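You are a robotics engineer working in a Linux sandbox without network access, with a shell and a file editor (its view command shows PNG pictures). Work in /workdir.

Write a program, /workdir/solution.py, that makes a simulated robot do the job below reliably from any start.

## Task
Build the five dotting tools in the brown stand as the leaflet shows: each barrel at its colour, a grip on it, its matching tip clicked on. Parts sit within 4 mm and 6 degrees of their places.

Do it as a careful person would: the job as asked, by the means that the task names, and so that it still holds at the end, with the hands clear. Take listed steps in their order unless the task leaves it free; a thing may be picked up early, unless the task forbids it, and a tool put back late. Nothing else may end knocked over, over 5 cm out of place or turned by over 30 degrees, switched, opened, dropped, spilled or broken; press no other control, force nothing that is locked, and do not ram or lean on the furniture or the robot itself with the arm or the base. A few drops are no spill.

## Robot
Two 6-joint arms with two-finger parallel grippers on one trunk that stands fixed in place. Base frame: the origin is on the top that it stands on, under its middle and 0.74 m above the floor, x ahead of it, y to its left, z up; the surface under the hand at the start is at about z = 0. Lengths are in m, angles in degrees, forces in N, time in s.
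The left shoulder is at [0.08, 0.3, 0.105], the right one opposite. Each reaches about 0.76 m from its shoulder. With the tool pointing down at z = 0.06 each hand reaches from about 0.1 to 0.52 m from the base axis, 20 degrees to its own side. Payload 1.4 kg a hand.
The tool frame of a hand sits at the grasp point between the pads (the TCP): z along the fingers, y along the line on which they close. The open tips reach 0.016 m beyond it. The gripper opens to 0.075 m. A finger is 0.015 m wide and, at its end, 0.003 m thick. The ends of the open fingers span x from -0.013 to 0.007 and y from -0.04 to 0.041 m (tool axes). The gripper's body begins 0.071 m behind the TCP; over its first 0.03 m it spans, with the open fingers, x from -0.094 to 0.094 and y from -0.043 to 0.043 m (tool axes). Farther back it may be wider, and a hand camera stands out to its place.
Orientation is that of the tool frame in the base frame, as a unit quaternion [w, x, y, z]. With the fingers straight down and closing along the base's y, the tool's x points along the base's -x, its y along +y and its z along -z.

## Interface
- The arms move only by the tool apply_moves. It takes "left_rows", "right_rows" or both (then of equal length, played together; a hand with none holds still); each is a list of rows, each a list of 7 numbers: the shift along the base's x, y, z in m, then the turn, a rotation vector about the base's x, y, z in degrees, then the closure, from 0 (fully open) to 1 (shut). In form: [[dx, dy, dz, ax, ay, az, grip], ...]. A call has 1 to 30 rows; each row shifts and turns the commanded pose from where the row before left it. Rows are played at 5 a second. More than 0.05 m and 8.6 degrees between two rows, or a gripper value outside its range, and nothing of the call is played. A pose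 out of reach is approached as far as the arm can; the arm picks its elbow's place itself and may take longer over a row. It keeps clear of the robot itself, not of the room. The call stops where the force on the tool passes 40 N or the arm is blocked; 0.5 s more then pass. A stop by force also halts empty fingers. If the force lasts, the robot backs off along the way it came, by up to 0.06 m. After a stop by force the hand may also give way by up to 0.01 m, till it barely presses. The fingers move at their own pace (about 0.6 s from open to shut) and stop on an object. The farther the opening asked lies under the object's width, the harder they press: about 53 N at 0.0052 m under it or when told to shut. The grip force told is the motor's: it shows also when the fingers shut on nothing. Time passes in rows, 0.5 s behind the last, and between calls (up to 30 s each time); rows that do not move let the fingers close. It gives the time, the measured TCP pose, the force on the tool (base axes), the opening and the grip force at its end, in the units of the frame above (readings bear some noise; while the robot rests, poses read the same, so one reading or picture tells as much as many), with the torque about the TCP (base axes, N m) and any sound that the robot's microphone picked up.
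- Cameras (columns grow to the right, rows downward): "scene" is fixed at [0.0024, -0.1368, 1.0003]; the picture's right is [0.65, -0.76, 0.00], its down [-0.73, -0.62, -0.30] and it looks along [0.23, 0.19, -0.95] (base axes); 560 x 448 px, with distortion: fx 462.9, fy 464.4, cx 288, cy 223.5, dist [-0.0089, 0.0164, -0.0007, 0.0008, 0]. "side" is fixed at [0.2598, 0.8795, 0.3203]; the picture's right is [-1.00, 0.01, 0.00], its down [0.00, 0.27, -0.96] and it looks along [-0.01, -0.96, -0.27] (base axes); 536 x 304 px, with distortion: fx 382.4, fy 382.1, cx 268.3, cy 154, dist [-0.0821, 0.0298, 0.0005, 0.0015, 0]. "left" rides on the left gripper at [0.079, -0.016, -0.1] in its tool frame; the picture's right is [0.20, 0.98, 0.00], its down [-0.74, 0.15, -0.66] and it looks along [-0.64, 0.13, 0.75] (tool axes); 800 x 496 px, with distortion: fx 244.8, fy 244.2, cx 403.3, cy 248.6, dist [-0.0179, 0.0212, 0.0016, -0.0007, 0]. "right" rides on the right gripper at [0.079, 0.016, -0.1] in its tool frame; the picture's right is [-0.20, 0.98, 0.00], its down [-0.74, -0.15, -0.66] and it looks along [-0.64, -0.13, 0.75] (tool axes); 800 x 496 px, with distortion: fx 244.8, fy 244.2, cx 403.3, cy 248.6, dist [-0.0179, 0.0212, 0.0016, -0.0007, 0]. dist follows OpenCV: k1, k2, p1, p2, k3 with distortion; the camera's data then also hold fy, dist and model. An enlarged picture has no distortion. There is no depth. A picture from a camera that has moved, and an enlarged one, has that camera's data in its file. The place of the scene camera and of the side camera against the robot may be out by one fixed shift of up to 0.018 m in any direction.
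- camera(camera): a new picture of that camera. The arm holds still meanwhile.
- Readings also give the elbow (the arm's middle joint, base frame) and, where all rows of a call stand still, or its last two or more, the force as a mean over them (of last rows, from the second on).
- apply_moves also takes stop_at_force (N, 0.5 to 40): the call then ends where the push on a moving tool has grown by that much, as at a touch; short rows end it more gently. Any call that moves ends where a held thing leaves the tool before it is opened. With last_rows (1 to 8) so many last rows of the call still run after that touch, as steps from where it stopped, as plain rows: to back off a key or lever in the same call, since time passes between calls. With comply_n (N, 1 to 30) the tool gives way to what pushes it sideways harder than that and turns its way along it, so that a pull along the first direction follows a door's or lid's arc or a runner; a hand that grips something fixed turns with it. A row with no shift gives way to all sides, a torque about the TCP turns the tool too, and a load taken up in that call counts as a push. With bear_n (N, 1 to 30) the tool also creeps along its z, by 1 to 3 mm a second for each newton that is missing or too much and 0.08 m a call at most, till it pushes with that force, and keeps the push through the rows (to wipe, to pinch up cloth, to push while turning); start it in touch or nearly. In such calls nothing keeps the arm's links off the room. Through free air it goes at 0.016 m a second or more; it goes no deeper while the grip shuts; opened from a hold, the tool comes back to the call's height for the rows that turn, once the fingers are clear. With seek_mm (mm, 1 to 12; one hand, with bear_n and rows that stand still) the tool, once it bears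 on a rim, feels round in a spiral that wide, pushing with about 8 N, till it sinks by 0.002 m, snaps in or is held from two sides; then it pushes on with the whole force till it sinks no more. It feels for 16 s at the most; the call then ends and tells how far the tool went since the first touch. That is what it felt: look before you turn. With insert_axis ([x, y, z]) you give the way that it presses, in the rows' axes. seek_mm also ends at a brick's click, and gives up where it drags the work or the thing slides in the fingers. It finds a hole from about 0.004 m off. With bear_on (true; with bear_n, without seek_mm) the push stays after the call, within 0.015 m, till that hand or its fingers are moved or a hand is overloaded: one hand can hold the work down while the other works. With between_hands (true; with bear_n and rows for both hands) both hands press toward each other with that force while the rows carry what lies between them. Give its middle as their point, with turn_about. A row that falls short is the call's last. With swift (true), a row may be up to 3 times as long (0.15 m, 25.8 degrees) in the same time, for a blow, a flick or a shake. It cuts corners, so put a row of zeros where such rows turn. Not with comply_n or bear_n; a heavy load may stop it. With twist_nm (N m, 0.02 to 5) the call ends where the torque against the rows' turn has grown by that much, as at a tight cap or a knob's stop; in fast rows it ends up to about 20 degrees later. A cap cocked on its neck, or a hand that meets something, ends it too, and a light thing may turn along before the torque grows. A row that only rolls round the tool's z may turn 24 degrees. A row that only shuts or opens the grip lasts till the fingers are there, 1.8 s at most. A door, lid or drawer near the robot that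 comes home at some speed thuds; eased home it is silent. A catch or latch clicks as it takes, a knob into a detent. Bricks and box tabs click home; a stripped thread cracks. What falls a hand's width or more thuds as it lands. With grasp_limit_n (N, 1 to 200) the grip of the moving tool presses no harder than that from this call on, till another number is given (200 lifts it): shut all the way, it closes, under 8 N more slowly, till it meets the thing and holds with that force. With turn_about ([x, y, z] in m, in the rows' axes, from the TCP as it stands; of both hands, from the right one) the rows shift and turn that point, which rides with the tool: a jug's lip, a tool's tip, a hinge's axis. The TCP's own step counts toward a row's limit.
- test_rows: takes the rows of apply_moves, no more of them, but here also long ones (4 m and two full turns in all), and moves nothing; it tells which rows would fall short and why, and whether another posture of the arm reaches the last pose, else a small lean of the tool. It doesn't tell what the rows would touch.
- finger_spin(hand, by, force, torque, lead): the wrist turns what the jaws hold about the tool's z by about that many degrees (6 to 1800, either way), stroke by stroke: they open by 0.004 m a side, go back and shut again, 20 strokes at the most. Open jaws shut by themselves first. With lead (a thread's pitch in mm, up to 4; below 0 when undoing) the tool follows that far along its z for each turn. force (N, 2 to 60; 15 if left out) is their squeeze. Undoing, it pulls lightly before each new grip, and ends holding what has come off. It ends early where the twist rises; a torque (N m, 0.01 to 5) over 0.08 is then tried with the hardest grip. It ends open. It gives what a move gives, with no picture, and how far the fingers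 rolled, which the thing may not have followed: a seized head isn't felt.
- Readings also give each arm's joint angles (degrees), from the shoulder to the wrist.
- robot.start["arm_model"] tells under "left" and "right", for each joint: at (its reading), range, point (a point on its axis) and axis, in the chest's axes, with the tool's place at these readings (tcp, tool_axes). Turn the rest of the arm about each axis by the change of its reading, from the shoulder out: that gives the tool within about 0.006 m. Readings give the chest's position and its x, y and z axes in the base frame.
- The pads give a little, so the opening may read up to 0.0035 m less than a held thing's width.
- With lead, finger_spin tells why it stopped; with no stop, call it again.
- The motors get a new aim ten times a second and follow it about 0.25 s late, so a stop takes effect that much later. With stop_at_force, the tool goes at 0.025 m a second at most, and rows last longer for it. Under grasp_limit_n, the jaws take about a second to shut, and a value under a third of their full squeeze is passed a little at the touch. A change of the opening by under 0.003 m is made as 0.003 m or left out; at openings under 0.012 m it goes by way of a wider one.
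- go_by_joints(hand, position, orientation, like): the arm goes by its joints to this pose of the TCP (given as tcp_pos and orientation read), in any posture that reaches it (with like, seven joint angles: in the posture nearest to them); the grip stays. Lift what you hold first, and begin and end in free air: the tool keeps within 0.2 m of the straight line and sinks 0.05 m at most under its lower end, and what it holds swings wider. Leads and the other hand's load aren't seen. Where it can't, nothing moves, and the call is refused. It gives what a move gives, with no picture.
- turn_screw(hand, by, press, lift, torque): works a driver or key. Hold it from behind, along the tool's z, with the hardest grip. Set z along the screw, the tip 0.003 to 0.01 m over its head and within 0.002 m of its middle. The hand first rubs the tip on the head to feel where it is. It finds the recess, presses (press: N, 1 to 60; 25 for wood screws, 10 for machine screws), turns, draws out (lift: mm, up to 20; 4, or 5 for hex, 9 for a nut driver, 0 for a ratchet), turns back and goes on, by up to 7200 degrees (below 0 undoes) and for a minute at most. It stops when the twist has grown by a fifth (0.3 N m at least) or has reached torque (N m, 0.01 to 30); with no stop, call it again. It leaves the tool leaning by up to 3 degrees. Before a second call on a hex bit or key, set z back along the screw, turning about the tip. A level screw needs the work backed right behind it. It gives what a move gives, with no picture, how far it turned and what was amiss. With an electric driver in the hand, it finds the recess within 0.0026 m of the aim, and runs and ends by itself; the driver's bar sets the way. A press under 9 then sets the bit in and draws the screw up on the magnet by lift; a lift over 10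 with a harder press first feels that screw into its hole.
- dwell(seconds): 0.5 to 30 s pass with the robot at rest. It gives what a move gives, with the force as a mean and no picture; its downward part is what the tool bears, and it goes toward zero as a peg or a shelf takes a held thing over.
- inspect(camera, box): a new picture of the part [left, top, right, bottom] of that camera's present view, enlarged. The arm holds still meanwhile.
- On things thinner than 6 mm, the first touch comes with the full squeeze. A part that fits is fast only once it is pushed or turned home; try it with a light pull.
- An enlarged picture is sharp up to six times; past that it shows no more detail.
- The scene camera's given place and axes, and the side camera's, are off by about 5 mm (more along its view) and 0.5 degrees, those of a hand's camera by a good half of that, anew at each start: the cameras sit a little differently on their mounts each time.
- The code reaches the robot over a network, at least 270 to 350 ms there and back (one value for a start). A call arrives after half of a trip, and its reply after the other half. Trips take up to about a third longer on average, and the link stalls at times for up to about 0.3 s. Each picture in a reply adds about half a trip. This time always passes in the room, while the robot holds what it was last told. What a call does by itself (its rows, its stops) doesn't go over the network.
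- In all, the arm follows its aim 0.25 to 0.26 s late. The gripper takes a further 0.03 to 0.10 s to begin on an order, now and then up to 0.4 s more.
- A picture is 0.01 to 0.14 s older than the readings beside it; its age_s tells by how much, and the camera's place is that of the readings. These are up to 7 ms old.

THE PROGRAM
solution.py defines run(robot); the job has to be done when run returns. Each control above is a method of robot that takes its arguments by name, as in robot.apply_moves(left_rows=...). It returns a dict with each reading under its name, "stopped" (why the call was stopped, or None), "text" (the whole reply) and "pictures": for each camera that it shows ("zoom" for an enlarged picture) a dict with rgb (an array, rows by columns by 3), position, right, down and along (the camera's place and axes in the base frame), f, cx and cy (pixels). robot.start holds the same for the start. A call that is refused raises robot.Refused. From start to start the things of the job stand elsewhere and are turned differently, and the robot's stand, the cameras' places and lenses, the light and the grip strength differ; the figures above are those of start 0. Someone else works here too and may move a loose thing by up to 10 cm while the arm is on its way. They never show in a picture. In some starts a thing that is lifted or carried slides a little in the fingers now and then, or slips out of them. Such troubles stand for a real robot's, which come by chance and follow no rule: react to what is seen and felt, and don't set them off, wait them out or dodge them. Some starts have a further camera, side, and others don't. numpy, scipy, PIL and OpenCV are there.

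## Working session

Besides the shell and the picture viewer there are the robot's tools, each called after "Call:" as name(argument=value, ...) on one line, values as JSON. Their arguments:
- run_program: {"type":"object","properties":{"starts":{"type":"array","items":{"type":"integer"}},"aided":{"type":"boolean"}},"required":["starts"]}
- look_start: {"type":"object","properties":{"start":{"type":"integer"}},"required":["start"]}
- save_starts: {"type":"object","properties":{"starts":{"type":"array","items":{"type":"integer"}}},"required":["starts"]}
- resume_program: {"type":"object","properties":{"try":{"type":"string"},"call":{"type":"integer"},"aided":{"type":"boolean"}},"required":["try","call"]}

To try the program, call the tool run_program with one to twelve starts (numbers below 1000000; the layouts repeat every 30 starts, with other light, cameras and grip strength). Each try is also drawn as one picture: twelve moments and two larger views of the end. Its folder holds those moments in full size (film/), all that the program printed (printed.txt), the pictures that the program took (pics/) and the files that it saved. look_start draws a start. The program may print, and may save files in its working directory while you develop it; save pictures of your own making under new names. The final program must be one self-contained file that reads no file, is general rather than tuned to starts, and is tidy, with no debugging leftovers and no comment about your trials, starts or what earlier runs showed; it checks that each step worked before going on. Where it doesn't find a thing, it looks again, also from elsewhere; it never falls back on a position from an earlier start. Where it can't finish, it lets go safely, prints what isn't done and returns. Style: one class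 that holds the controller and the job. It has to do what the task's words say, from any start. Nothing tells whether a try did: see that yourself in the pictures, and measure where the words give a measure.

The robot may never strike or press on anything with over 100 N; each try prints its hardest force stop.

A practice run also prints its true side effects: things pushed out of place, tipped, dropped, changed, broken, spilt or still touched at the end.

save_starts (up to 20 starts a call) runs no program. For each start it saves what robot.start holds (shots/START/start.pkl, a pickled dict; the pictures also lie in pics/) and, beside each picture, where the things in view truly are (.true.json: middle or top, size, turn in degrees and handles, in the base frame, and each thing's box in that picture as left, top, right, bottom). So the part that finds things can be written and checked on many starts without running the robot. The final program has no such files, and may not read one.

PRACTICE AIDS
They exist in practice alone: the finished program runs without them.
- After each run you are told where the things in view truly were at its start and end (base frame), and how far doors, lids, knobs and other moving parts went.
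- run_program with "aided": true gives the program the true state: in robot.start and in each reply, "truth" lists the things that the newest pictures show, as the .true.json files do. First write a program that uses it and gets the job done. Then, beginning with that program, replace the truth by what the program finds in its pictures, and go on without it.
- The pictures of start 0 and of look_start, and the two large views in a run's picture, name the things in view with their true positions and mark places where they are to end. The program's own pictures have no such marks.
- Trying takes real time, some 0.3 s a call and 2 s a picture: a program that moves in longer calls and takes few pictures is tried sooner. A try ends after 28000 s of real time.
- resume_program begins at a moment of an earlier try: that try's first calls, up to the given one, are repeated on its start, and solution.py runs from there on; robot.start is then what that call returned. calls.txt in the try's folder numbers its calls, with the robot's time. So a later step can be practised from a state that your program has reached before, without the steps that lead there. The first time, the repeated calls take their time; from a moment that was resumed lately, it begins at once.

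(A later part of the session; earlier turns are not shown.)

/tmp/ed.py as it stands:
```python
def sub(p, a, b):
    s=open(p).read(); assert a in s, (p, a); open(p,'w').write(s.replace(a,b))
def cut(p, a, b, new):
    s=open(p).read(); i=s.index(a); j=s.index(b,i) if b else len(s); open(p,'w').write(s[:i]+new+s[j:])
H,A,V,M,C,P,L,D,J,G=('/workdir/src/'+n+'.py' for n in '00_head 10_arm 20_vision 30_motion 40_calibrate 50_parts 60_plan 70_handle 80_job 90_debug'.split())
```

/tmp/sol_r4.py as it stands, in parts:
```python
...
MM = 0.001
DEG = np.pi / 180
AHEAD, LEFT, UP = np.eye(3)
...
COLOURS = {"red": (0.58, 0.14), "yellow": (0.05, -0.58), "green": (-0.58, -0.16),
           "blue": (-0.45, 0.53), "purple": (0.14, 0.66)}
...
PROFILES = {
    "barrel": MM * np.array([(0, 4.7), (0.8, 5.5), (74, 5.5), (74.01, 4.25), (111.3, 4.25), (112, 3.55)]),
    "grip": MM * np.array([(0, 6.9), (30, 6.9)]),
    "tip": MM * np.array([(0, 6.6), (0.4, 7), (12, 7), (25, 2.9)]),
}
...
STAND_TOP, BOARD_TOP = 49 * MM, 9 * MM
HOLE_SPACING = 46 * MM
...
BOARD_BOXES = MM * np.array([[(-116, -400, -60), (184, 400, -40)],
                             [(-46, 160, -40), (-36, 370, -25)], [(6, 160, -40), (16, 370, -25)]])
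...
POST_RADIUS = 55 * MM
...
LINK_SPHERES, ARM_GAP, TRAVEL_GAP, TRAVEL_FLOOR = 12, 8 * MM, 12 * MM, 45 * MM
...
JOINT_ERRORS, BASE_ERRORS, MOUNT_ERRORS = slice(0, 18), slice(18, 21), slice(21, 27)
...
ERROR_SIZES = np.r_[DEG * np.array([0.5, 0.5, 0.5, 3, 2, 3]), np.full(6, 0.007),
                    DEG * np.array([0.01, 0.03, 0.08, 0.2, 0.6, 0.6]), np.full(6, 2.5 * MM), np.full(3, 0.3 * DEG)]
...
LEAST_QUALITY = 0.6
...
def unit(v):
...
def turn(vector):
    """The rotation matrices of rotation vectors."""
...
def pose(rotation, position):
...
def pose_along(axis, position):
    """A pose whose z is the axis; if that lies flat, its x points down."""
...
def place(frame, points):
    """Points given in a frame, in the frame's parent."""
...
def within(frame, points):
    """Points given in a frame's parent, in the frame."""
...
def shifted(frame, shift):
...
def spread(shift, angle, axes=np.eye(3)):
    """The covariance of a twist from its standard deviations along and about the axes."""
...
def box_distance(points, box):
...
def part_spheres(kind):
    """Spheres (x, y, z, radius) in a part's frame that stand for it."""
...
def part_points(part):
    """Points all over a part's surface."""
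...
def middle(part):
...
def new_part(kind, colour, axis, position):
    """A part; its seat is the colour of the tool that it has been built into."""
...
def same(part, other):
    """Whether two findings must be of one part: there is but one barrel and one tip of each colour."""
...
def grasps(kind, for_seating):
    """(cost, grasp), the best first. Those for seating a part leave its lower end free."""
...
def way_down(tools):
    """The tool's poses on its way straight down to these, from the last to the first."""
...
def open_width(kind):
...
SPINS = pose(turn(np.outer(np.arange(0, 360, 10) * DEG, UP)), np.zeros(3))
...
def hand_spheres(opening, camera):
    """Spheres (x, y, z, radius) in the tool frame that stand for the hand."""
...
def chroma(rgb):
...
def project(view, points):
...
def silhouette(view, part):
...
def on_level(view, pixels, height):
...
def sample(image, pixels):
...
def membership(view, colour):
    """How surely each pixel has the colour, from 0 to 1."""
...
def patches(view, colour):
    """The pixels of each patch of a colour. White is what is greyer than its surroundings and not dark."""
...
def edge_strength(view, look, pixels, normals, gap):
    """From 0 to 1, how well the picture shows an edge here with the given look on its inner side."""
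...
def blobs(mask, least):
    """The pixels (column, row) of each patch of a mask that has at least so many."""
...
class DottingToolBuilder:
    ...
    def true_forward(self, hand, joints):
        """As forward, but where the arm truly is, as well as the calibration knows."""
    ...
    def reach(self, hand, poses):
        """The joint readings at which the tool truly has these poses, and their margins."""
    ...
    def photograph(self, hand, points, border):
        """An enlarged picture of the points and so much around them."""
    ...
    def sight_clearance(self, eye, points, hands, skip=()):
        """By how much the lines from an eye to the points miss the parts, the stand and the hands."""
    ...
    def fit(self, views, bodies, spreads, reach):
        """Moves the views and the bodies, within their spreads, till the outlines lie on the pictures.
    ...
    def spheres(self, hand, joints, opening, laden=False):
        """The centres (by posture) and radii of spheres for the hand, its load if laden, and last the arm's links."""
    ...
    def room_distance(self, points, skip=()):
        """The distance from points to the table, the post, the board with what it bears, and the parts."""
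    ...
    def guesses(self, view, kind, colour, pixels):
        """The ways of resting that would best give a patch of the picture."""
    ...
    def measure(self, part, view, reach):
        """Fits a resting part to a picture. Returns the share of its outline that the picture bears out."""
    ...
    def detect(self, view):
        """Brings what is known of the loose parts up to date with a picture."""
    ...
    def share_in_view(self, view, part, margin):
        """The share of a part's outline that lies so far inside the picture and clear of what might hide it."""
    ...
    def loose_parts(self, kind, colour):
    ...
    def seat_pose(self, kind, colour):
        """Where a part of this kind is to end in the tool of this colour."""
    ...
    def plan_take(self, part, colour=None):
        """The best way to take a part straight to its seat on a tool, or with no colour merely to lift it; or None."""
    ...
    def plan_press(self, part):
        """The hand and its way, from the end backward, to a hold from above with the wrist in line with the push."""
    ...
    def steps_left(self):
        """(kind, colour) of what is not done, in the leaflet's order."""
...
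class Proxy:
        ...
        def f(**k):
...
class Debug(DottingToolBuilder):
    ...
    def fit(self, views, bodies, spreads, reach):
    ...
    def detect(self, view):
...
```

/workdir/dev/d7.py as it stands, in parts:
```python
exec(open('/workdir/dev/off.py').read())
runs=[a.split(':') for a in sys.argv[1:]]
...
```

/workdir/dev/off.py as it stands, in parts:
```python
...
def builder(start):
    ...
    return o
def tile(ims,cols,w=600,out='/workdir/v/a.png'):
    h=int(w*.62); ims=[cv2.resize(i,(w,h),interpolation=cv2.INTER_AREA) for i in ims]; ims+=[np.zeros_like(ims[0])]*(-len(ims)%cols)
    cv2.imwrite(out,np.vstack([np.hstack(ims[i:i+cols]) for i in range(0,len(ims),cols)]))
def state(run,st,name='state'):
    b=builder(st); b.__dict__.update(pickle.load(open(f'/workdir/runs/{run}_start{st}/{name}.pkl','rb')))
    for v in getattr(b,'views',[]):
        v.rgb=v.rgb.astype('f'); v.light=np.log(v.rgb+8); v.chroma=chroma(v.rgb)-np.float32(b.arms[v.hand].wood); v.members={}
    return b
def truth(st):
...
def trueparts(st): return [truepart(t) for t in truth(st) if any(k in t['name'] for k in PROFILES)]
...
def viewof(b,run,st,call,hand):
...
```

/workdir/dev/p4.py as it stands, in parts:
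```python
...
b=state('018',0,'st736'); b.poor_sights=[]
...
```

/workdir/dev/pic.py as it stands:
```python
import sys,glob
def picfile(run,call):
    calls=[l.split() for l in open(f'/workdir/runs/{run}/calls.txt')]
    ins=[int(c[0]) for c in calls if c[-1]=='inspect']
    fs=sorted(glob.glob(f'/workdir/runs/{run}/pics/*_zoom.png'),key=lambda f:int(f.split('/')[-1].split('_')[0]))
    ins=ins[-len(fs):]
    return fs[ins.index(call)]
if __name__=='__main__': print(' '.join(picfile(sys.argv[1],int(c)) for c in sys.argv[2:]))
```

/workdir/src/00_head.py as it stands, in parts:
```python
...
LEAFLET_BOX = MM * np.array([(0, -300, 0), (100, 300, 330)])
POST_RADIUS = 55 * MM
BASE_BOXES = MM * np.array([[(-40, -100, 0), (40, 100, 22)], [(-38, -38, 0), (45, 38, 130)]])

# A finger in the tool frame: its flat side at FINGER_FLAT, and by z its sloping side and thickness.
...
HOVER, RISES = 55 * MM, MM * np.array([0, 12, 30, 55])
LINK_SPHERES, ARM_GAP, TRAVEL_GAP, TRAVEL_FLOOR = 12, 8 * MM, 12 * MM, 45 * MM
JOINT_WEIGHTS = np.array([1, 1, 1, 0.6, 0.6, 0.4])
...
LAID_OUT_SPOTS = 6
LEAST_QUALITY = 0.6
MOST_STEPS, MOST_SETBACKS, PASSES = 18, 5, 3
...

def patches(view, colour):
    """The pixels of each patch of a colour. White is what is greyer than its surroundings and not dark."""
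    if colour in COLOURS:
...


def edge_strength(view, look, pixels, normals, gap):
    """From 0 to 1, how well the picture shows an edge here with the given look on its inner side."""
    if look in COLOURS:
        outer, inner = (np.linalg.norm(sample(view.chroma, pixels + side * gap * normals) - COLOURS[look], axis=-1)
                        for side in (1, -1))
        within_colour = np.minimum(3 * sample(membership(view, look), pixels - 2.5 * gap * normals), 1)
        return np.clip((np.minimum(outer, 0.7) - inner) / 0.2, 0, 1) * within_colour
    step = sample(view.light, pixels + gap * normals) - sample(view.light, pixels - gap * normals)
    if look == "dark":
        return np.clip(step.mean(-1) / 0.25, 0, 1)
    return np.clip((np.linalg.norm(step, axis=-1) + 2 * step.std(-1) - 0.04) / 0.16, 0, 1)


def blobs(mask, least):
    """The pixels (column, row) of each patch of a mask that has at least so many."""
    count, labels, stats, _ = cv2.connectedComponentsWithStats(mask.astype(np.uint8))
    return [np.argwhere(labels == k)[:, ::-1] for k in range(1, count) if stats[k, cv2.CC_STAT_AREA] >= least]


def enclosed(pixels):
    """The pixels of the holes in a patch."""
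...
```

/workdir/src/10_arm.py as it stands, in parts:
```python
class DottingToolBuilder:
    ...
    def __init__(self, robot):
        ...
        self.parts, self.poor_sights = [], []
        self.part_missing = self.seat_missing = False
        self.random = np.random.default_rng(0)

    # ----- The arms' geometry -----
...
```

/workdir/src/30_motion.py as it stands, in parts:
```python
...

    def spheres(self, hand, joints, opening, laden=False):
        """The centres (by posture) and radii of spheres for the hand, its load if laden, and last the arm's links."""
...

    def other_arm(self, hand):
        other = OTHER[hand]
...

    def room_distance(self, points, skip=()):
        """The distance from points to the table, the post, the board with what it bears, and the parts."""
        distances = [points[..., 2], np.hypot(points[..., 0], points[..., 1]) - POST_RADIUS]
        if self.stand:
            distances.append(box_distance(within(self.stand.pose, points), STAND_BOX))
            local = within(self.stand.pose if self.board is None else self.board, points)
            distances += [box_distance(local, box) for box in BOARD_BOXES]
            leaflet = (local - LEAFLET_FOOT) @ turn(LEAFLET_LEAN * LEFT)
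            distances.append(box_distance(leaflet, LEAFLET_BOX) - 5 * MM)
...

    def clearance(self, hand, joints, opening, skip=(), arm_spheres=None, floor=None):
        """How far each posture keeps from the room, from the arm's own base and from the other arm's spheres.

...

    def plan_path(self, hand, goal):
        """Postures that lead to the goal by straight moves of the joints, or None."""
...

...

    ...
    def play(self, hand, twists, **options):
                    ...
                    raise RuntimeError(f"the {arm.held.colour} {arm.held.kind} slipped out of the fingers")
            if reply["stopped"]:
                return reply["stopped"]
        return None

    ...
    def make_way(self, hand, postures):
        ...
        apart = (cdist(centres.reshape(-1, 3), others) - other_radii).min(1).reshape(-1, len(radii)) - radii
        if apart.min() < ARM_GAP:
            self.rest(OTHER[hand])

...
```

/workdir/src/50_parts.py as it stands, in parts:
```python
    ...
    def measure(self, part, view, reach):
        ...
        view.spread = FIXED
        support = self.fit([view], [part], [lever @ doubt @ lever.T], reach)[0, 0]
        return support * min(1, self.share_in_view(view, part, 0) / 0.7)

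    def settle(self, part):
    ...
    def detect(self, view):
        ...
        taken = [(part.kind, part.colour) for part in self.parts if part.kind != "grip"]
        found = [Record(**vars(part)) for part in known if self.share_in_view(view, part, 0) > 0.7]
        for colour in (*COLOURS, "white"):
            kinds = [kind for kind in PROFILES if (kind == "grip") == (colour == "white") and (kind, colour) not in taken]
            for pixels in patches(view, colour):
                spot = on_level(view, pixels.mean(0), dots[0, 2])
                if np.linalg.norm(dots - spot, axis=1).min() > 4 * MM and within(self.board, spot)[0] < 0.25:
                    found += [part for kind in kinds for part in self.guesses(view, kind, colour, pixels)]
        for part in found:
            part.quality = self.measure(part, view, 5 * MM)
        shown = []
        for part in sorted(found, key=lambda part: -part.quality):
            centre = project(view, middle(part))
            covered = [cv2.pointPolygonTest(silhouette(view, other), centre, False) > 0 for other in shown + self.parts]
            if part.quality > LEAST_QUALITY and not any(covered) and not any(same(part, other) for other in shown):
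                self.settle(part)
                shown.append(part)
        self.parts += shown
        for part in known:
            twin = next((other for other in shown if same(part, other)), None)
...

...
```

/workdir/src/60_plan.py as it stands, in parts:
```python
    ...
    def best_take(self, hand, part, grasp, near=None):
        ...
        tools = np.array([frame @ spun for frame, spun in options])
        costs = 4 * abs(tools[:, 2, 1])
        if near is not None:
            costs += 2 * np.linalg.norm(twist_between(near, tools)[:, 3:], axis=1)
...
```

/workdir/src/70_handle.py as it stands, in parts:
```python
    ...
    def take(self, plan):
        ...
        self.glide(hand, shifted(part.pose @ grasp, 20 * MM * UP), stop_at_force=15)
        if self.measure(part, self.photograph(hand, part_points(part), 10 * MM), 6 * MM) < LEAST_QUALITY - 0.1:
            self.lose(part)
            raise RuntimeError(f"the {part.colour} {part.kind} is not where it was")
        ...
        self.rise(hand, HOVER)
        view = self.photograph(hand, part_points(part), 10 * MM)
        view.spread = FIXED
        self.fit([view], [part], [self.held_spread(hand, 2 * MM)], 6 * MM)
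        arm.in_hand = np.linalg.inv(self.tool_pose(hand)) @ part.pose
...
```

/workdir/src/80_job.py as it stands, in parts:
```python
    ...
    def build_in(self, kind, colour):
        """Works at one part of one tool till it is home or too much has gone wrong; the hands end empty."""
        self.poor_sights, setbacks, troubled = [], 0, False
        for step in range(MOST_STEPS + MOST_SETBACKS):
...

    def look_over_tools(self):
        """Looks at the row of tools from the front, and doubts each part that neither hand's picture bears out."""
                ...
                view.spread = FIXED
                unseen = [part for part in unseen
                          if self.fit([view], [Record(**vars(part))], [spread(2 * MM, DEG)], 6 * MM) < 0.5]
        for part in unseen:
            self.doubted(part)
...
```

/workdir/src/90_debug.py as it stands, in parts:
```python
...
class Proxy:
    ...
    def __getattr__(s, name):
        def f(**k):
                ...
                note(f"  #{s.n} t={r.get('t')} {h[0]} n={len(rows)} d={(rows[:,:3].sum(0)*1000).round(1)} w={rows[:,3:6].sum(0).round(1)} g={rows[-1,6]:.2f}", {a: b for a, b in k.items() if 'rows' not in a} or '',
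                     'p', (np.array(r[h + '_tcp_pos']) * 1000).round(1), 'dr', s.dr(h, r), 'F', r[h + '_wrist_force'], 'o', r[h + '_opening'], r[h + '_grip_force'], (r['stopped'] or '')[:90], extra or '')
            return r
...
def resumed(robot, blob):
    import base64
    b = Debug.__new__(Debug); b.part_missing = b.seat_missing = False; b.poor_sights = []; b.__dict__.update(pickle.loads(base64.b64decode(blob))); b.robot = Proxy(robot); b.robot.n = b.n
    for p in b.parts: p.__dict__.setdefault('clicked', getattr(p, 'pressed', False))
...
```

```bash
cd /workdir; rm -rf /tmp/src_bak4; cp -r src /tmp/src_bak4; cat > /tmp/e1.py <<'E'
exec(open('/tmp/ed.py').read())
# colours at glossy outlines
cut(H,'def edge_strength(','def blobs(','''def edge_strength(view, look, pixels, normals, gap):
    """From 0 to 1, how well the picture shows an edge here with the given look on its inner side."""
    def at(image, outward):
        return sample(image, pixels + outward * gap * normals)

    step = at(view.light, 1) - at(view.light, -1)
    if look == "dark":
        return np.clip(step.mean(-1) / 0.25, 0, 1)
    contrast = np.clip((np.linalg.norm(step, axis=-1) + 2 * step.std(-1) - 0.04) / 0.16, 0, 1)
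    if look not in COLOURS:
        return contrast
    member = membership(view, look)
    outer, inner = (np.linalg.norm(at(view.chroma, side) - COLOURS[look], axis=-1) for side in (1, -1))
    plain = np.clip((np.minimum(outer, 0.7) - inner) / 0.2, 0, 1) * np.minimum(3 * at(member, -2.5), 1)
    # A glossy part mirrors its surroundings at its outline, so its colour may begin only farther in.
    glossy = contrast * np.maximum(at(member, -2.5), at(member, -5)) * (1 - at(member, 1))
    return np.maximum(plain, 0.85 * glossy)


''')
# room and own body
sub(H,'''POST_RADIUS = 55 * MM
BASE_BOXES = MM * np.array([[(-40, -100, 0), (40, 100, 22)], [(-38, -38, 0), (45, 38, 130)]])
''','''WITHIN_WALLS = MM * np.array([(-1000, -620, -1000), (390, 620, 600)])
WORK_AREA = MM * np.array([(-260, -600, -70), (200, 600, 60)])

# The robot: the radius of its middle post by height, an arm's base, and spheres for the links from the wrist back,
# each as the joint before it, its shares of the link's length along and across it, and its radius in mm.
POST_HEIGHTS, POST_RADII = MM * np.array([(70, 110), (55, 42)])
BASE_BOXES = MM * np.array([[(-40, -112, 0), (41, 112, 56)], [(-38, -44, 0), (49, 44, 133)]])
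LINK_SPHERES = np.array([(4, 0.45, 0.06, 38), (3, 1.1, -0.23, 42), (3, 0.19, 0.02, 45), (2, 0.98, 0, 50),
                         (2, 0.85, -0.04, 48), (2, 0.66, -0.07, 40), (2, 0.49, -0.1, 40), (2, 0.33, -0.08, 43),
                         (2, 0.1, -0.2, 75), (1, 1, 0, 46), (1, 0.8, 0, 45), (1, 0.6, -0.02, 45), (1, 0.4, -0.04, 45),
                         (1, 0.17, -0.01, 47), (1, -0.03, -0.01, 47)])
UPPER_ARM = slice(-6, None)
''')
sub(H,'LINK_SPHERES, ARM_GAP, TRAVEL_GAP, TRAVEL_FLOOR = 12, 8 * MM, 12 * MM, 45 * MM','ARM_GAP, TRAVEL_GAP, TRAVEL_FLOOR = 10 * MM, 12 * MM, 45 * MM')
sub(H,'LEAST_QUALITY = 0.6','LEAST_QUALITY = 0.65')
sub(A,'        self.part_missing = self.seat_missing = False\n','        self.part_missing = self.seat_missing = False\n        self.caution = 0\n')
cut(M,'    def spheres(','    def other_arm','''    def spheres(self, hand, joints, opening, laden=False, as_read=False):
        """The centres (by posture) and radii of spheres for the hand, its load if laden, and last the arm's links."""
        arm = self.arms[hand]
        tools, points, axes = (self.forward if as_read else self.true_forward)(hand, joints)
        local = hand_spheres(opening, arm.mount[:3, 3])
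        if laden and arm.held:
            load = part_spheres(arm.held.kind)
            local = np.vstack([local, np.column_stack([place(arm.in_hand, load[:, :3]), load[:, 3]])])
        before = LINK_SPHERES[:, 0].astype(int)
        spans = np.diff(points, axis=1)[:, before]
        links = points[:, before] + LINK_SPHERES[:, [1]] * spans + LINK_SPHERES[:, [2]] * np.cross(axes[:, [3]], spans)
        return np.concatenate([place(tools, local[:, :3]), links], 1), np.r_[local[:, 3], LINK_SPHERES[:, 3] * MM]

''')
sub(M,'''        """The distance from points to the table, the post, the board with what it bears, and the parts."""
        distances = [points[..., 2], np.hypot(points[..., 0], points[..., 1]) - POST_RADIUS]
''','''        """The distance from points to the table, the post, the walls, the board with what it bears, and the parts."""
        heights = points[..., 2]
        distances = [heights, np.hypot(points[..., 0], points[..., 1]) - np.interp(heights, POST_HEIGHTS, POST_RADII)]
''')
sub(M,'''            distances += [box_distance(local, box) for box in BOARD_BOXES]
''','''            distances += [box_distance(local, box) for box in BOARD_BOXES] + [-box_distance(local, WITHIN_WALLS)]
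''')
cut(M,'    def clearance(','    def plan_path','''    def own_clearance(self, hand, joints, opening):
        """How far the hand keeps from its own arm and base by the readings, which is what the robot goes by."""
        centres, radii = self.spheres(hand, joints, opening, as_read=True)
        own = slice(-len(LINK_SPHERES))
        base = self.arms[hand].points[0] * (1, 1, 0)
        to_arm = np.linalg.norm(centres[:, own, None] - centres[:, None, UPPER_ARM], axis=-1) - radii[UPPER_ARM]
        distance = np.min([to_arm.min(-1), *(box_distance(centres[:, own] - base, box) for box in BASE_BOXES)], axis=0)
        return (distance - radii[own]).min(1) - 2 * MM - self.caution

    def clearance(self, hand, joints, opening, skip=(), arm_spheres=None, floor=None):
        """How far each posture keeps from the room, from the arm itself and from the other arm's spheres.

        With a floor, the hand is on its way: it and its load keep above that height too.
        """
        centres, radii = self.spheres(hand, joints, opening, laden=floor is not None)
        distance = self.room_distance(centres, [*skip, self.arms[hand].held])
        if arm_spheres:
            apart = (cdist(centres.reshape(-1, 3), arm_spheres[0]) - arm_spheres[1]).min(1)
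            distance = np.minimum(distance, apart.reshape(distance.shape) - ARM_GAP - self.caution)
        if floor is not None:
            distance = np.minimum(distance, centres[..., 2] - floor)
        return np.minimum((distance - radii).min(1), self.own_clearance(hand, joints, opening))

''')
sub(M,'''            if reply["stopped"]:
                return''','''            if "would meet" in reply["text"]:
                self.caution += 5 * MM
                raise RuntimeError(f"the {hand} arm came too near the robot itself")
            if reply["stopped"]:
                return''')
sub(M,'if apart.min() < ARM_GAP:','if apart.min() < ARM_GAP + self.caution:')
sub(J,'self.poor_sights, setbacks, troubled = [], 0, False','self.poor_sights, self.caution, setbacks, troubled = [], 0, 0, False')
# detection
sub(P,'''                spot = on_level(view, pixels.mean(0), dots[0, 2])
                if np.linalg.norm(dots - spot, axis=1).min() > 4 * MM and within(self.board, spot)[0] < 0.25:
                    found += [part for kind in kinds for part in self.guesses(view, kind, colour, pixels)]
        for part in found:
            part.quality = self.measure(part, view, 5 * MM)
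        shown = []
        for part in sorted(found, key=lambda part: -part.quality):
''','''                if np.linalg.norm(dots - on_level(view, pixels.mean(0), dots[0, 2]), axis=1).min() > 4 * MM:
                    found += [part for kind in kinds for part in self.guesses(view, kind, colour, pixels)]
        found = [part for part in found if box_distance(within(self.board, middle(part)), WORK_AREA) < 0
                 and unit(view.pose[:3, 3] - middle(part))[2] > 0.15]
        for part in found:
            part.quality = self.measure(part, view, 5 * MM)
        shown = []
        for part in sorted(found, key=lambda part: -part.quality):
''')
sub(L,'''        costs = 4 * abs(tools[:, 2, 1])
''','''        eyes = (shifted(tools, 20 * MM * UP) @ self.arms[hand].mount)[:, :3, 3]
        marks = place(part.pose, np.outer((0.2, 0.5, 0.8), PROFILES[part.kind][-1, 0] * UP))
        costs = 4 * abs(tools[:, 2, 1]) + 2 * np.mean(self.sight_clearance(eyes, marks, (), [part]) < 3 * MM, axis=1)
''')
sub(G,"b.poor_sights = [];","b.poor_sights = []; b.caution = 0;")
sub(G,"(r['stopped'] or '')[:90], extra or '')","(r['stopped'] or '')[:90], extra or '', ' '.join('NOTE ' + l for l in r['text'].split('\\n') if l and ':' not in l))")
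sub('/workdir/dev/off.py',"    b=builder(st); b.__dict__","    b=builder(st%30); b.__dict__")
E
python3 /tmp/e1.py; python3 dev/d7.py 017:0 017:1 017:2 019:3 019:4 019:5; sed -n 1,60p dev/p4.py
```

```text
017 0 15 grt:1.00 whg:0.92(!d8 a90) whg:0.87 whg:0.99 whg:0.86(!d7 a1) whg:0.94 blt:1.00(!d15 a81) yet:0.99(!d11 a6) put:1.00 ret:1.00(!d7 a1) grb:0.91 blb:0.91 yeb:0.90(!d9 a3) pub:0.87 reb:0.86 7s
017 1 15 whg:0.95 grt:0.88 ret:0.74 put:0.91 whg:1.00 whg:0.94 whg:0.97 whg:0.90 yet:1.00 blt:0.68 yeb:0.90 pub:0.89 blb:0.88 reb:0.88 grb:0.87 7s
017 2 15 whg:0.82(!d7 a90) ret:0.74(!d8 a0) put:0.86 grt:0.83(!d12 a81) whg:0.91 whg:0.88 whg:0.76 whg:0.92 blt:0.95 yet:0.95(!d10 a11) grb:0.93 yeb:0.90 blb:0.89 pub:0.89 reb:0.88 7s
019 3 15 put:0.99(!d13 a127) grt:0.95 whg:0.94 whg:0.95 ret:1.00(!d10 a41) blt:0.79 whg:0.96 whg:0.89 yet:1.00 whg:0.90 grb:0.91 blb:0.91 yeb:0.90(!d9 a2) reb:0.87 pub:0.87 6s
019 4 15 whg:0.98 grt:0.97 ret:0.93 put:0.83 whg:0.90 whg:0.89 whg:0.83 whg:0.93 yet:0.88 blt:0.71 yeb:0.91 grb:0.90 pub:0.89 reb:0.88 blb:0.88 7s
019 5 14 whg:0.94 whg:0.99 whg:0.99 blt:0.83 whg:0.89 yet:0.90(!d7 a32) put:0.78 ret:0.88(!d7 a40) grt:0.97 yeb:0.96 blb:0.92 grb:0.88 pub:0.88 reb:0.87 6s
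exec(open('/workdir/dev/off.py').read())
b=state('018',0,'st736'); b.poor_sights=[]
unseen=[p for p in b.parts if p.seat]
for hand in b.arms:
    points = np.vstack([place(part.pose, np.outer((0, PROFILES[part.kind][-1, 0]), UP)) for part in unseen])
    t=time.time()
    goal = b.viewpoint(hand, points, lambda tools, eyes: 6 * np.abs(eyes[:, 1]) + 2 * eyes[:, 2] ** 2,(0.15, 0.24), skip=[b.stand, *unseen])
    T=b.true_forward(hand,goal)[0][0]; print(hand,(T@b.arms[hand].mount)[:3,3],T[:3,2],time.time()-t)
```

```bash
cd /workdir; cat > /tmp/e1.py <<'E'
exec(open('/tmp/ed.py').read())
sub(H,'LEAST_QUALITY = 0.65','# The share of its outline that a picture has to bear out for a part to be taken as there.\nLEAST_QUALITY = {"barrel": 0.6, "grip": 0.7, "tip": 0.55}')
sub(P,'''            if part.quality > LEAST_QUALITY and not any(covered) and not any(same(part, other) for other in shown):
''','''            if part.quality > LEAST_QUALITY[part.kind] and not any(covered + [same(part, other) for other in shown]):
''')
sub(P,'''        for part in found:
            part.quality = self.measure(part, view, 5 * MM)
''','''        for part in found:
            part.quality = self.measure(part, view, 5 * MM) * min(1, self.share_in_view(view, part, 0) / 0.7)
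''')
sub(P,'''        support = self.fit([view], [part], [lever @ doubt @ lever.T], reach)[0, 0]
        return support * min(1, self.share_in_view(view, part, 0) / 0.7)
''','''        return self.fit([view], [part], [lever @ doubt @ lever.T], reach)[0, 0]
''')
sub(D,'''        if self.measure(part, self.photograph(hand, part_points(part), 10 * MM), 6 * MM) < LEAST_QUALITY - 0.1:
''','''        view = self.photograph(hand, part_points(part), 10 * MM)
        if self.share_in_view(view, part, 0) > 0.3 and self.measure(part, view, 6 * MM) < 0.45:
''')
sub(J,'''                unseen = [part for part in unseen
                          if self.fit([view], [Record(**vars(part))], [spread(2 * MM, DEG)], 6 * MM) < 0.5]
''','''                unseen = [part for part in unseen if not self.shows(view, part)]
''')
sub(J,'''    def look_over_tools(self):''','''    def shows(self, view, part):
        known = part.pose
        support = self.fit([view], [part], [spread(2 * MM, DEG)], 6 * MM)[0, 0]
        part.pose = known
        return support > 0.5

    def look_over_tools(self):''')
E
python3 /tmp/e1.py; cat > dev/p5.py <<'E'
exec(open('/workdir/dev/off.py').read())
BD={6:(.348,-.041),10:(.348,.109),15:(.348,-.041)}
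def setup(st,rng,jitter=False):
    b=builder(st); T=truth(st); bd=[t['centre'] for t in T if 'board' in t['name']]
    parts=trueparts(st)
    if bd: bx,by=bd[0][:2]
    else:
        bs=[middle(p) for p in parts if p.kind=='barrel']; bx=bs[0][0]+.029; by=min(x[1] for x in bs)-.18
    b.stand=Record(kind='stand',pose=pose(np.eye(3),(bx-.032,by,STAND_TOP)),holes={c:(k-2)*HOLE_SPACING*LEFT for k,c in enumerate(['purple','blue','green','yellow','red'])})
    b.board=b.stand.pose
    for a in b.arms.values():
        if jitter: a.errors[:6]+=rng.normal(size=6)*ERROR_SIZES[:6]; a.errors[BASE_ERRORS]=-(b.true_forward('left' if a is b.arms['left'] else 'right',a.at)[0][0]-a.tool)[:3,3]
    for p in parts:
        p.quality=1;p.height=np.inf;p.clicked=False
        if jitter and p.kind=='tip' and abs(p.pose[2,2])<.9:
            m=middle(p); ax=turn(rng.uniform(-np.pi,np.pi)*UP)@p.pose[:3,2]; p.pose=pose_along(ax,m+np.r_[rng.normal(size=2)*.005,0]-ax*.0125)
    b.parts=parts; return b
if __name__=='__main__':
  for st in range(int(sys.argv[1]),30,2):
    rng=np.random.default_rng(st+int(sys.argv[2])*100); b=setup(st,rng,int(sys.argv[2])); out=[]; t0=time.process_time()
    for kind,colour in b.steps_left():
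        ps=b.loose_parts(kind,colour)
        if not ps: out.append(f'{colour[:2]}{kind[0]}:-'); p=new_part(kind,colour if kind!='grip' else 'white',UP,0*UP); b.parts.append(p)
        else:
            plans=[b.plan_take(p,colour) for p in ps]
            if any(plans): pl=min(filter(None,plans),key=lambda p:p.cost); p=pl.part; tag=f'{pl.cost:.0f}' if pl.cost>3 else ''
            else:
                plans=[b.plan_take(p) for p in ps]
                if any(plans): pl=min(filter(None,plans),key=lambda p:p.cost); p=pl.part; tag=f'S{pl.cost:.0f}'
                else: p=ps[0]; tag=f'NONE{(middle(p)*1000).round()}{p.pose[:3,2].round(1)}'
            if tag: out.append(f'{colour[:2]}{kind[0]}:{tag}')
        p.seat=colour; p.pose=b.seat_pose(kind,colour); p.height=0; p.clicked=True
        if kind=='tip':
            try: b.plan_press(p)
            except RuntimeError: out.append('NOPRESS'+colour)
    print(st,b.stand.pose[:2,3].round(2),' '.join(out),f'{time.process_time()-t0:.0f}s',flush=True)
E
(python3 dev/p5.py 0 0 > /tmp/o0 & python3 dev/p5.py 1 0 > /tmp/o1; wait); sort -n /tmp/o0 /tmp/o1
```

```text
0 [0.32 0.06] pug:S1 blt:S3 7s
1 [0.32 0.11]  4s
2 [0.32 0.11] grt:S1 6s
3 [0.32 0.01] put:S3 4s
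4 [0.32 0.11] ret:S0 yet:S1 grt:S1 5s
5 [0.27 0.06] ret:S0 4s
6 [ 0.32 -0.04] ret:3 yet:S0 grt:4 3s
7 [0.32 0.01] ret:S1 3s
8 [ 0.27 -0.04] pug:4 ret:- 5s
9 [0.32 0.11]  4s
10 [0.27 0.01] yet:NONE[ 148. -158.    8.][-0.9  0.3  0.1] grt:S0 blt:S1 put:S0 6s
11 [0.32 0.11] ret:S0 5s
12 [0.27 0.06] yet:S0 3s
13 [0.32 0.01]  3s
14 [0.32 0.01] ret:S1 3s
15 [ 0.27 -0.04] ret:S2 grt:3 4s
16 [0.32 0.01] ret:S0 yet:S1 4s
17 [0.27 0.06] grt:S0 4s
18 [0.27 0.01] ret:3 blt:S2 4s
19 [0.27 0.16] yet:S1 grt:S1 6s
20 [0.32 0.11] blt:4 put:S0 4s
21 [0.32 0.11] blt:S0 4s
22 [0.32 0.11] yet:4 grt:NONE[ 193. -240.    6.][-1.  -0.2 -0.2] put:S3 7s
23 [0.27 0.11]  4s
24 [0.32 0.11] ret:S0 grt:5 5s
25 [0.27 0.06] yet:S0 blt:S1 4s
26 [0.32 0.01] yet:3 3s
27 [0.32 0.01] ret:S1 yet:4 grt:4 4s
28 [ 0.27 -0.04] blt:S2 3s
29 [0.27 0.06]  3s
```

```bash
cd /workdir; for j in 1 2; do (python3 dev/p5.py 0 $j > /tmp/o0 & python3 dev/p5.py 1 $j > /tmp/o1; wait); sort -n /tmp/o0 /tmp/o1 | grep "NO"; done; cat > /tmp/a.py <<'E'
exec(open('/workdir/dev/off.py').read())
for run,st,name in (('019',5,'st470'),('019',5,'st704')):
    b=state(run,st,name); p=b.loose_parts('tip','yellow')[0]; print(middle(p)*1000,p.pose[:3,2],within(b.board,middle(p))*1000)
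    for c in ('yellow',None):
        pl=b.plan_take(p,c); print(pl and (pl.cost,pl.hand))
E
python3 /tmp/a.py
```

```text
6 [ 0.32 -0.04] ret:NONE[ 194. -376.    8.][-1.   0.3  0.1] yet:4 grt:4 4s
22 [0.32 0.11] yet:3 grt:NONE[ 201. -246.    6.][ 0.7  0.7 -0.2] put:S3 6s
4 [0.32 0.11] ret:NONE[ 308. -186.   15.][ 1.   0.1 -0.2] grt:S1 5s
22 [0.32 0.11] yet:S0 grt:NONE[ 191. -232.    6.][-0.2 -1.  -0.2] put:S3 6s
[ 133.35 -104.35    6.87] [ 0.91 -0.4  -0.15] [-130.35 -162.8   -42.22]
None
None
[ 132.13 -104.68    8.15] [ 0.94 -0.32  0.1 ] [-131.57 -163.14  -40.94]
None
None
```

```bash
cd /workdir; cat > dev/p6.py <<'E'
def why(b,p,hands=('right','left'),n=14):
  for hand in hands:
    out=[]
    for c,g in grasps(p.kind,False):
        fr=pose_along(p.pose[:3,2],p.pose[:3,3])
        for sp in SPINS@g:
            T=fr@sp
            if abs(T[2,1])<.55 and T[2,2]<-.4:
                q,m=b.reach(hand,way_down(T))
                if m.min()>3*DEG:
                    cs,r=b.spheres(hand,q,open_width(p.kind)); d=b.room_distance(cs,[p])-r; own=b.own_clearance(hand,q,open_width(p.kind)).min()
                    k=np.unravel_index(d.argmin(),d.shape)
                    out.append((round(min(d.min(),own)*1000,1),round(own*1000),int(k[1]),(cs[k]*1000).round().tolist(),T[:3,2].round(2).tolist(),T[:3,0].round(1).tolist()))
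    print(hand,len(out))
    for o in sorted(out)[::-1][:n]: print('  ',o)
E
cat > /tmp/a.py <<'E'
exec(open('/workdir/dev/off.py').read()); exec(open('/workdir/dev/p6.py').read())
b=state('019',5,'st470'); p=b.loose_parts('tip','yellow')[0]; why(b,p,n=6)
print([(p.kind,p.colour,(middle(p)*1000).round()) for p in b.parts if not p.seat])
E
python3 /tmp/a.py
```

```text
right 583
   (np.float64(-2.2), 30, 2, [132.0, -90.0, 15.0], [0.28, 0.41, -0.87], [0.9, -0.5, 0.0])
   (np.float64(-2.2), 15, 3, [132.0, -90.0, 15.0], [0.28, 0.41, -0.87], [-0.9, 0.5, -0.0])
   (np.float64(-2.8), 11, 4, [130.0, -117.0, -1.0], [0.08, 0.51, -0.86], [-0.9, 0.4, 0.2])
   (np.float64(-2.9), 28, 2, [136.0, -91.0, 14.0], [0.28, 0.41, -0.87], [0.9, -0.5, 0.0])
   (np.float64(-2.9), 23, 0, [136.0, -92.0, 14.0], [0.08, 0.51, -0.86], [0.9, -0.4, -0.2])
   (np.float64(-2.9), 21, 2, [135.0, -91.0, 14.0], [0.08, 0.51, -0.86], [0.9, -0.4, -0.2])
left 311
   (np.float64(-6.5), 163, 3, [132.0, -88.0, 10.0], [0.14, 0.12, -0.98], [-0.9, 0.4, -0.1])
   (np.float64(-6.6), 175, 3, [132.0, -88.0, 10.0], [0.37, 0.01, -0.93], [-0.8, 0.5, -0.3])
   (np.float64(-7.5), 163, 3, [135.0, -89.0, 10.0], [0.14, 0.12, -0.98], [-0.9, 0.4, -0.1])
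   (np.float64(-7.6), 182, 14, [130.0, -84.0, 8.0], [-0.11, -0.48, -0.87], [1.0, -0.3, 0.0])
   (np.float64(-7.6), 182, 14, [130.0, -85.0, 7.0], [-0.11, -0.48, -0.87], [1.0, -0.3, 0.0])
   (np.float64(-7.7), 193, 14, [131.0, -85.0, 8.0], [-0.06, -0.34, -0.94], [0.9, -0.3, 0.1])
[('grip', 'white', array([322., -43.,  24.])), ('grip', 'white', array([134., -87.,   7.])), ('tip', 'yellow', array([ 133., -104.,    7.])), ('tip', 'purple', array([ 232., -206.,   22.])), ('tip', 'green', array([ 241., -297.,   16.]))]
```

```bash
cd /workdir; cat > dev/d8.py <<'E'
exec(open('/workdir/dev/off.py').read())
LEAST_QUALITY['grip']=.55
for run,st in [a.split(':') for a in sys.argv[1:]]:
    st=int(st); notes=open(f'/workdir/runs/{run}_start{st}/notes.txt').read().split('\n'); T=[t for t in trueparts(st) if t.kind=='grip']
    sts=sorted(int(f.split('/st')[-1][:-4]) for f in glob.glob(f'/workdir/runs/{run}_start{st}/st*.pkl')); hand=None; n=0
    for l in notes:
        w=l.split()
        if w and w[0].startswith('#'): hand={'l':'left','r':'right'}[w[2]]; op=float(l.split('] o ')[1].split()[0])
        if w and w[0]=='detect' and int(w[2])<760:
            c=int(w[2]); b=state(run,st,f'st{max([s for s in sts if s<c]+sts[:1])}'); b.parts=[p for p in b.parts if p.seat]; b.readings[hand+'_opening']=op
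            for a in b.arms.values(): a.held=None
            v=viewof(b,run,st,c,hand); b.detect(v)
            for p in b.parts:
                if p.kind=='grip' and not p.seat:
                    d=min(np.linalg.norm(middle(t)-middle(p)) for t in T)*1000
                    m=np.zeros(v.rgb.shape[:2],'uint8'); cv2.fillConvexPoly(m,silhouette(v,p).astype(int),1); ring=cv2.dilate(m,np.ones((25,25)))>m; m=m>0
                    print('ghost' if d>12 else 'real',run,st,c,f'{p.quality:.2f}',(middle(p)*1000).round(),'up',round(abs(p.pose[2,2]),1),'grey',np.median(v.chroma[m],0),'ring',np.median(v.chroma[ring],0),'light',round(float(np.median(v.light[m][:,1])-np.median(v.light[ring][:,1])),2),flush=True)
E
(python3 dev/d8.py 019:5 017:0 > /tmp/o0 & python3 dev/d8.py 017:2 019:3 019:4 > /tmp/o1; wait); cat /tmp/o0 /tmp/o1 | grep ghost; cat /tmp/o0 /tmp/o1 | grep real | sort -k5 -n | head -12;  cat /tmp/o0 /tmp/o1 | grep real | sed 's/.*grey//' | tr -d '[]' | awk '{print $1,$2,$4,$5,$7}' | python3 -c "
import sys,numpy as np
a=np.loadtxt(sys.stdin); print(len(a)); print(np.percentile(a,[0,2,10,50,90,98,100],axis=0).round(2))"
```

```text
ghost 019 5 365 0.75 [ 224. -208.   24.] up 1.0 grey [ 0.04 -0.  ] ring [ 0.03 -0.02] light -0.34
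ghost 019 5 414 0.63 [134. -87.   7.] up 0.0 grey [-0.01  0.02] ring [ 0.03 -0.06] light 0.08
ghost 019 5 543 0.65 [ 231. -165.   24.] up 1.0 grey [-0.1   0.25] ring [0.01 0.  ] light -0.4
ghost 019 5 545 0.59 [ 230. -168.   24.] up 1.0 grey [-0.11  0.25] ring [0.01 0.01] light -0.47
ghost 019 5 551 0.58 [ 230. -159.   24.] up 1.0 grey [-0.13  0.28] ring [ 0.01 -0.  ] light -0.42
ghost 019 5 575 0.69 [ 233. -165.   24.] up 1.0 grey [-0.1   0.26] ring [ 0.01 -0.01] light -0.31
ghost 019 5 594 0.73 [ 227. -165.   24.] up 1.0 grey [-0.07  0.19] ring [ 0.02 -0.01] light -0.32
ghost 019 5 595 0.74 [ 227. -165.   24.] up 1.0 grey [-0.07  0.2 ] ring [ 0.02 -0.01] light -0.31
ghost 019 5 597 0.66 [ 226. -165.   24.] up 1.0 grey [-0.1   0.25] ring [0.01 0.  ] light -0.41
ghost 019 5 746 0.60 [ 226. -161.   24.] up 1.0 grey [-0.07  0.18] ring [ 0.02 -0.02] light -0.24
ghost 019 5 748 0.56 [ 230. -161.   24.] up 1.0 grey [-0.12  0.28] ring [ 0.03 -0.03] light -0.16
ghost 017 2 341 0.80 [323. -63.  24.] up 1.0 grey [-0.03  0.08] ring [ 0.01 -0.03] light -0.26
ghost 017 2 378 0.81 [323. -63.  24.] up 1.0 grey [-0.04  0.09] ring [ 0.01 -0.02] light -0.28
ghost 019 4 42 0.56 [ 279. -117.   24.] up 1.0 grey [-0.15  0.31] ring [ 0.01 -0.01] light -0.31
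ghost 019 4 234 0.85 [415. -75.  16.] up 0.0 grey [-0.11  0.2 ] ring [ 0.01 -0.02] light 0.33
ghost 019 4 237 0.91 [417. -77.  16.] up 0.0 grey [-0.1   0.19] ring [ 0.01 -0.03] light 0.07
ghost 019 4 271 0.78 [416. -77.  16.] up 0.0 grey [-0.11  0.21] ring [ 0.01 -0.04] light 0.15
ghost 019 4 322 0.83 [417. -77.  16.] up 0.0 grey [-0.12  0.21] ring [ 0.01 -0.02] light 0.45
real 019 5 45 0.58 [ 298. -249.   16.] up 0.0 grey [-0.06  0.14] ring [ 0.02 -0.03] light -0.18
real 019 5 43 0.59 [320. -43.  24.] up 1.0 grey [-0.03  0.1 ] ring [ 0.02 -0.  ] light 0.07
real 019 4 192 0.62 [ 347. -113.   24.] up 1.0 grey [-0.04  0.09] ring [ 0.01 -0.03] light -0.29
real 019 4 42 0.62 [ 346. -198.   24.] up 1.0 grey [-0.07  0.14] ring [ 0.   -0.01] light 0.03
real 017 0 43 0.63 [ 364. -215.   24.] up 1.0 grey [-0.11  0.19] ring [-0.  0.] light -0.13
real 019 4 42 0.64 [ 412. -172.   24.] up 1.0 grey [-0.11  0.21] ring [ 0. -0.] light -0.6
real 019 5 698 0.66 [321. -43.  24.] up 1.0 grey [-0.03  0.09] ring [-0.01 -0.01] light -0.45
real 017 2 44 0.67 [ 329. -172.   24.] up 1.0 grey [-0.06  0.12] ring [ 0.01 -0.02] light -0.18
real 019 5 648 0.67 [321. -45.  24.] up 1.0 grey [-0.03  0.1 ] ring [ 0.03 -0.04] light -0.0
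real 019 5 706 0.67 [322. -43.  24.] up 1.0 grey [-0.03  0.1 ] ring [-0.02 -0.01] light -0.41
real 019 3 300 0.71 [ 331. -330.   24.] up 1.0 grey [-0.09  0.17] ring [ 0.01 -0.03] light -0.05
real 019 5 752 0.71 [321. -43.  24.] up 1.0 grey [-0.03  0.1 ] ring [ 0.02 -0.02] light 0.13
137
[[-0.12  0.07 -0.04 -0.06 -0.68]
 [-0.12  0.07 -0.03 -0.05 -0.6 ]
 [-0.12  0.09 -0.03 -0.03 -0.42]
 [-0.08  0.16  0.01 -0.01 -0.13]
 [-0.03  0.21  0.02  0.03  0.26]
 [-0.02  0.21  0.03  0.03  0.35]
 [ 0.    0.22  0.03  0.05  0.49]]
```

```bash
cd /workdir; cat > /tmp/a.py <<'E'
exec(open('/workdir/dev/off.py').read())
ims=[]
for c in (543,545,575,594,365,524):
    b=state('019',5,'st543'); b.parts=[p for p in b.parts if p.seat]; b.readings['right_opening']=.075
    v=viewof(b,'019',5,c,'right'); col='purple' if c==365 else 'blue'
    P=np.array([.226,-.206,.02]) if c==365 else np.array([.230,-.163,.02]); px=project(v,P).astype(int)
    G=[g for pix in patches(v,col) if np.linalg.norm(pix.mean(0)-px)<50 for g in b.guesses(v,'tip',col,pix)]
    print(c,[len(pix) for pix in patches(v,col) if np.linalg.norm(pix.mean(0)-px)<50],[(g.pose[:3,2].round(1).tolist(),round(b.measure(g,v,5*MM),2),round(b.share_in_view(v,g,0),2)) for g in G])
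    x0,y0=max(px[0]-50,0),max(px[1]-50,0); crop=lambda i:cv2.resize(i[y0:y0+100,x0:x0+100],(290,290),interpolation=cv2.INTER_NEAREST)
    ims.append(np.vstack([crop(v.rgb[:,:,::-1].astype('uint8')),crop(cv2.cvtColor(np.uint8(membership(v,col)*255),cv2.COLOR_GRAY2BGR))]))
cv2.imwrite('/workdir/v/a.png',np.hstack(ims))
E
python3 /tmp/a.py
```

```text
543 [89] []
545 [245] []
575 [115] []
594 [129] []
365 [165] []
524 [285] []
```

View /workdir/v/a.png

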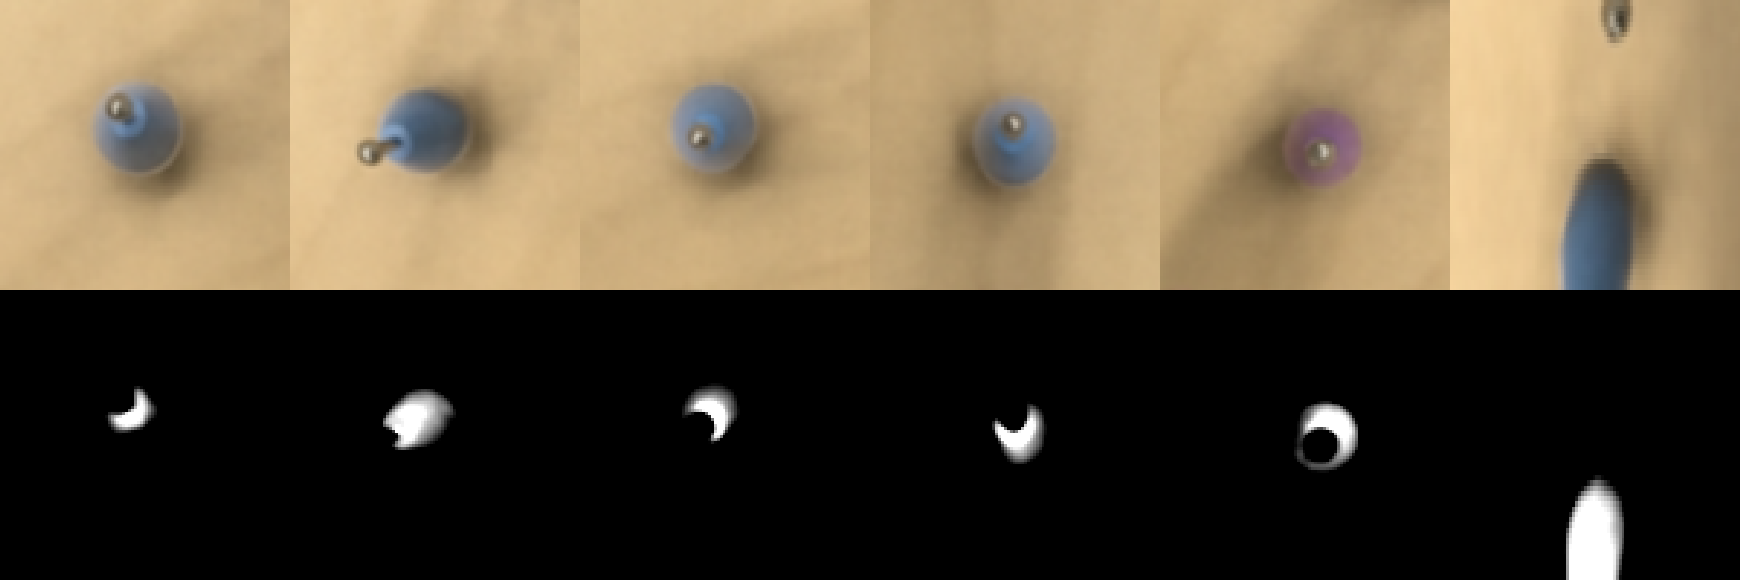

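```bash
cd /workdir; cat > /tmp/e1.py <<'E'
exec(open('/tmp/ed.py').read())
sub(H,'''def patches(view, colour):''','''def widen_membership(view, colour):
    """Counts faintly tinged pixels beside a colour's patches in: at a slant, a part mostly mirrors the wood."""
    member, full = membership(view, colour), np.float32(COLOURS[colour])
    share = view.chroma @ full / (full @ full)
    tinge = np.clip(share / 0.15 - 1, 0, 1) * (cv2.magnitude(*cv2.split(view.chroma - share[..., None] * full)) < 0.15)
    beside = cv2.distanceTransform(np.uint8(member < 0.9), cv2.DIST_L2, 3) < 0.022 * view.focal
    view.members[colour] = np.maximum(member, tinge * beside)


def patches(view, colour):''')
sub(P,'''        found = [Record(**vars(part)) for part in known if self.share_in_view(view, part, 0) > 0.7]
''','''        found = [Record(**vars(part)) for part in known if self.share_in_view(view, part, 0) > 0.7]
        for colour in ("blue", "purple", "green"):
            widen_membership(view, colour)
''')
sub(P,'''        self.parts += shown
''','''        self.parts += shown
''')
E
python3 /tmp/e1.py; sed -i "s/v=viewof(b,'019',5,c,'right'); col='purple' if c==365 else 'blue'/&; widen_membership(v,col)/" /tmp/a.py; python3 /tmp/a.py; python3 dev/d7.py 017:0 017:1 017:2 019:3 019:4 019:5
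```

```text
543 [503] [([0.0, 0.0, 1.0], np.float64(0.8), np.float64(1.0))]
545 [530] [([0.0, 0.0, 1.0], np.float64(0.84), np.float64(1.0))]
575 [592] [([0.0, 0.0, 1.0], np.float64(1.0), np.float64(1.0)), ([0.5, -0.8, -0.2], np.float64(0.34), np.float64(1.0)), ([0.8, 0.5, -0.2], np.float64(0.37), np.float64(1.0))]
594 [574] [([0.0, 0.0, 1.0], np.float64(0.92), np.float64(1.0))]
365 [423] [([0.0, 0.0, 1.0], np.float64(0.97), np.float64(1.0))]
524 [493] [([0.0, 0.0, 1.0], np.float64(0.85), np.float64(0.48)), ([0.5, 0.8, -0.2], np.float64(0.5), np.float64(0.66)), ([-0.3, 0.9, -0.2], np.float64(0.39), np.float64(0.64))]
017 0 14 whg:0.92(!d8 a90) grt:1.00(!d11 a5) whg:0.87 whg:0.86(!d7 a1) whg:0.94 blt:1.00(!d15 a81) yet:0.99(!d11 a6) put:1.00 ret:1.00(!d7 a1) grb:0.91 yeb:0.90(!d9 a3) blb:0.90 pub:0.87 reb:0.86 7s
017 1 15 whg:0.95 grt:0.88 ret:0.74 put:0.91 whg:1.00 whg:0.94 whg:0.97 whg:0.90 yet:1.00 blt:0.76 pub:0.91 yeb:0.90 blb:0.88 reb:0.88 grb:0.86 7s
017 2 15 whg:0.82(!d7 a90) ret:0.74(!d8 a0) put:0.71(!d7 a4) grt:0.89(!d11 a81) whg:0.91 whg:0.88 whg:0.76 whg:0.92 blt:0.95 yet:0.95(!d10 a11) grb:0.93 yeb:0.90 blb:0.89 pub:0.89 reb:0.88 8s
019 3 15 put:0.99(!d13 a127) grt:0.95 whg:0.94 whg:0.95 ret:1.00(!d10 a41) blt:0.78 whg:0.96 whg:0.88 yet:1.00 whg:0.90 grb:0.91 yeb:0.90(!d9 a2) blb:0.90 reb:0.87 pub:0.87 7s
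019 4 15 whg:0.98 grt:0.98 put:0.83 whg:0.90 whg:0.89 whg:0.83 whg:0.93 ret:0.93 yet:0.88 blt:0.80 yeb:0.91 grb:0.90 pub:0.89 reb:0.88 blb:0.88 7s
019 5 14 whg:0.94 whg:0.99 whg:0.99 blt:0.74 whg:0.89 yet:0.90(!d7 a32) put:0.99 ret:0.88(!d7 a40) grt:0.97 yeb:0.96 blb:0.92 grb:0.90 pub:0.89 reb:0.87 7s
```

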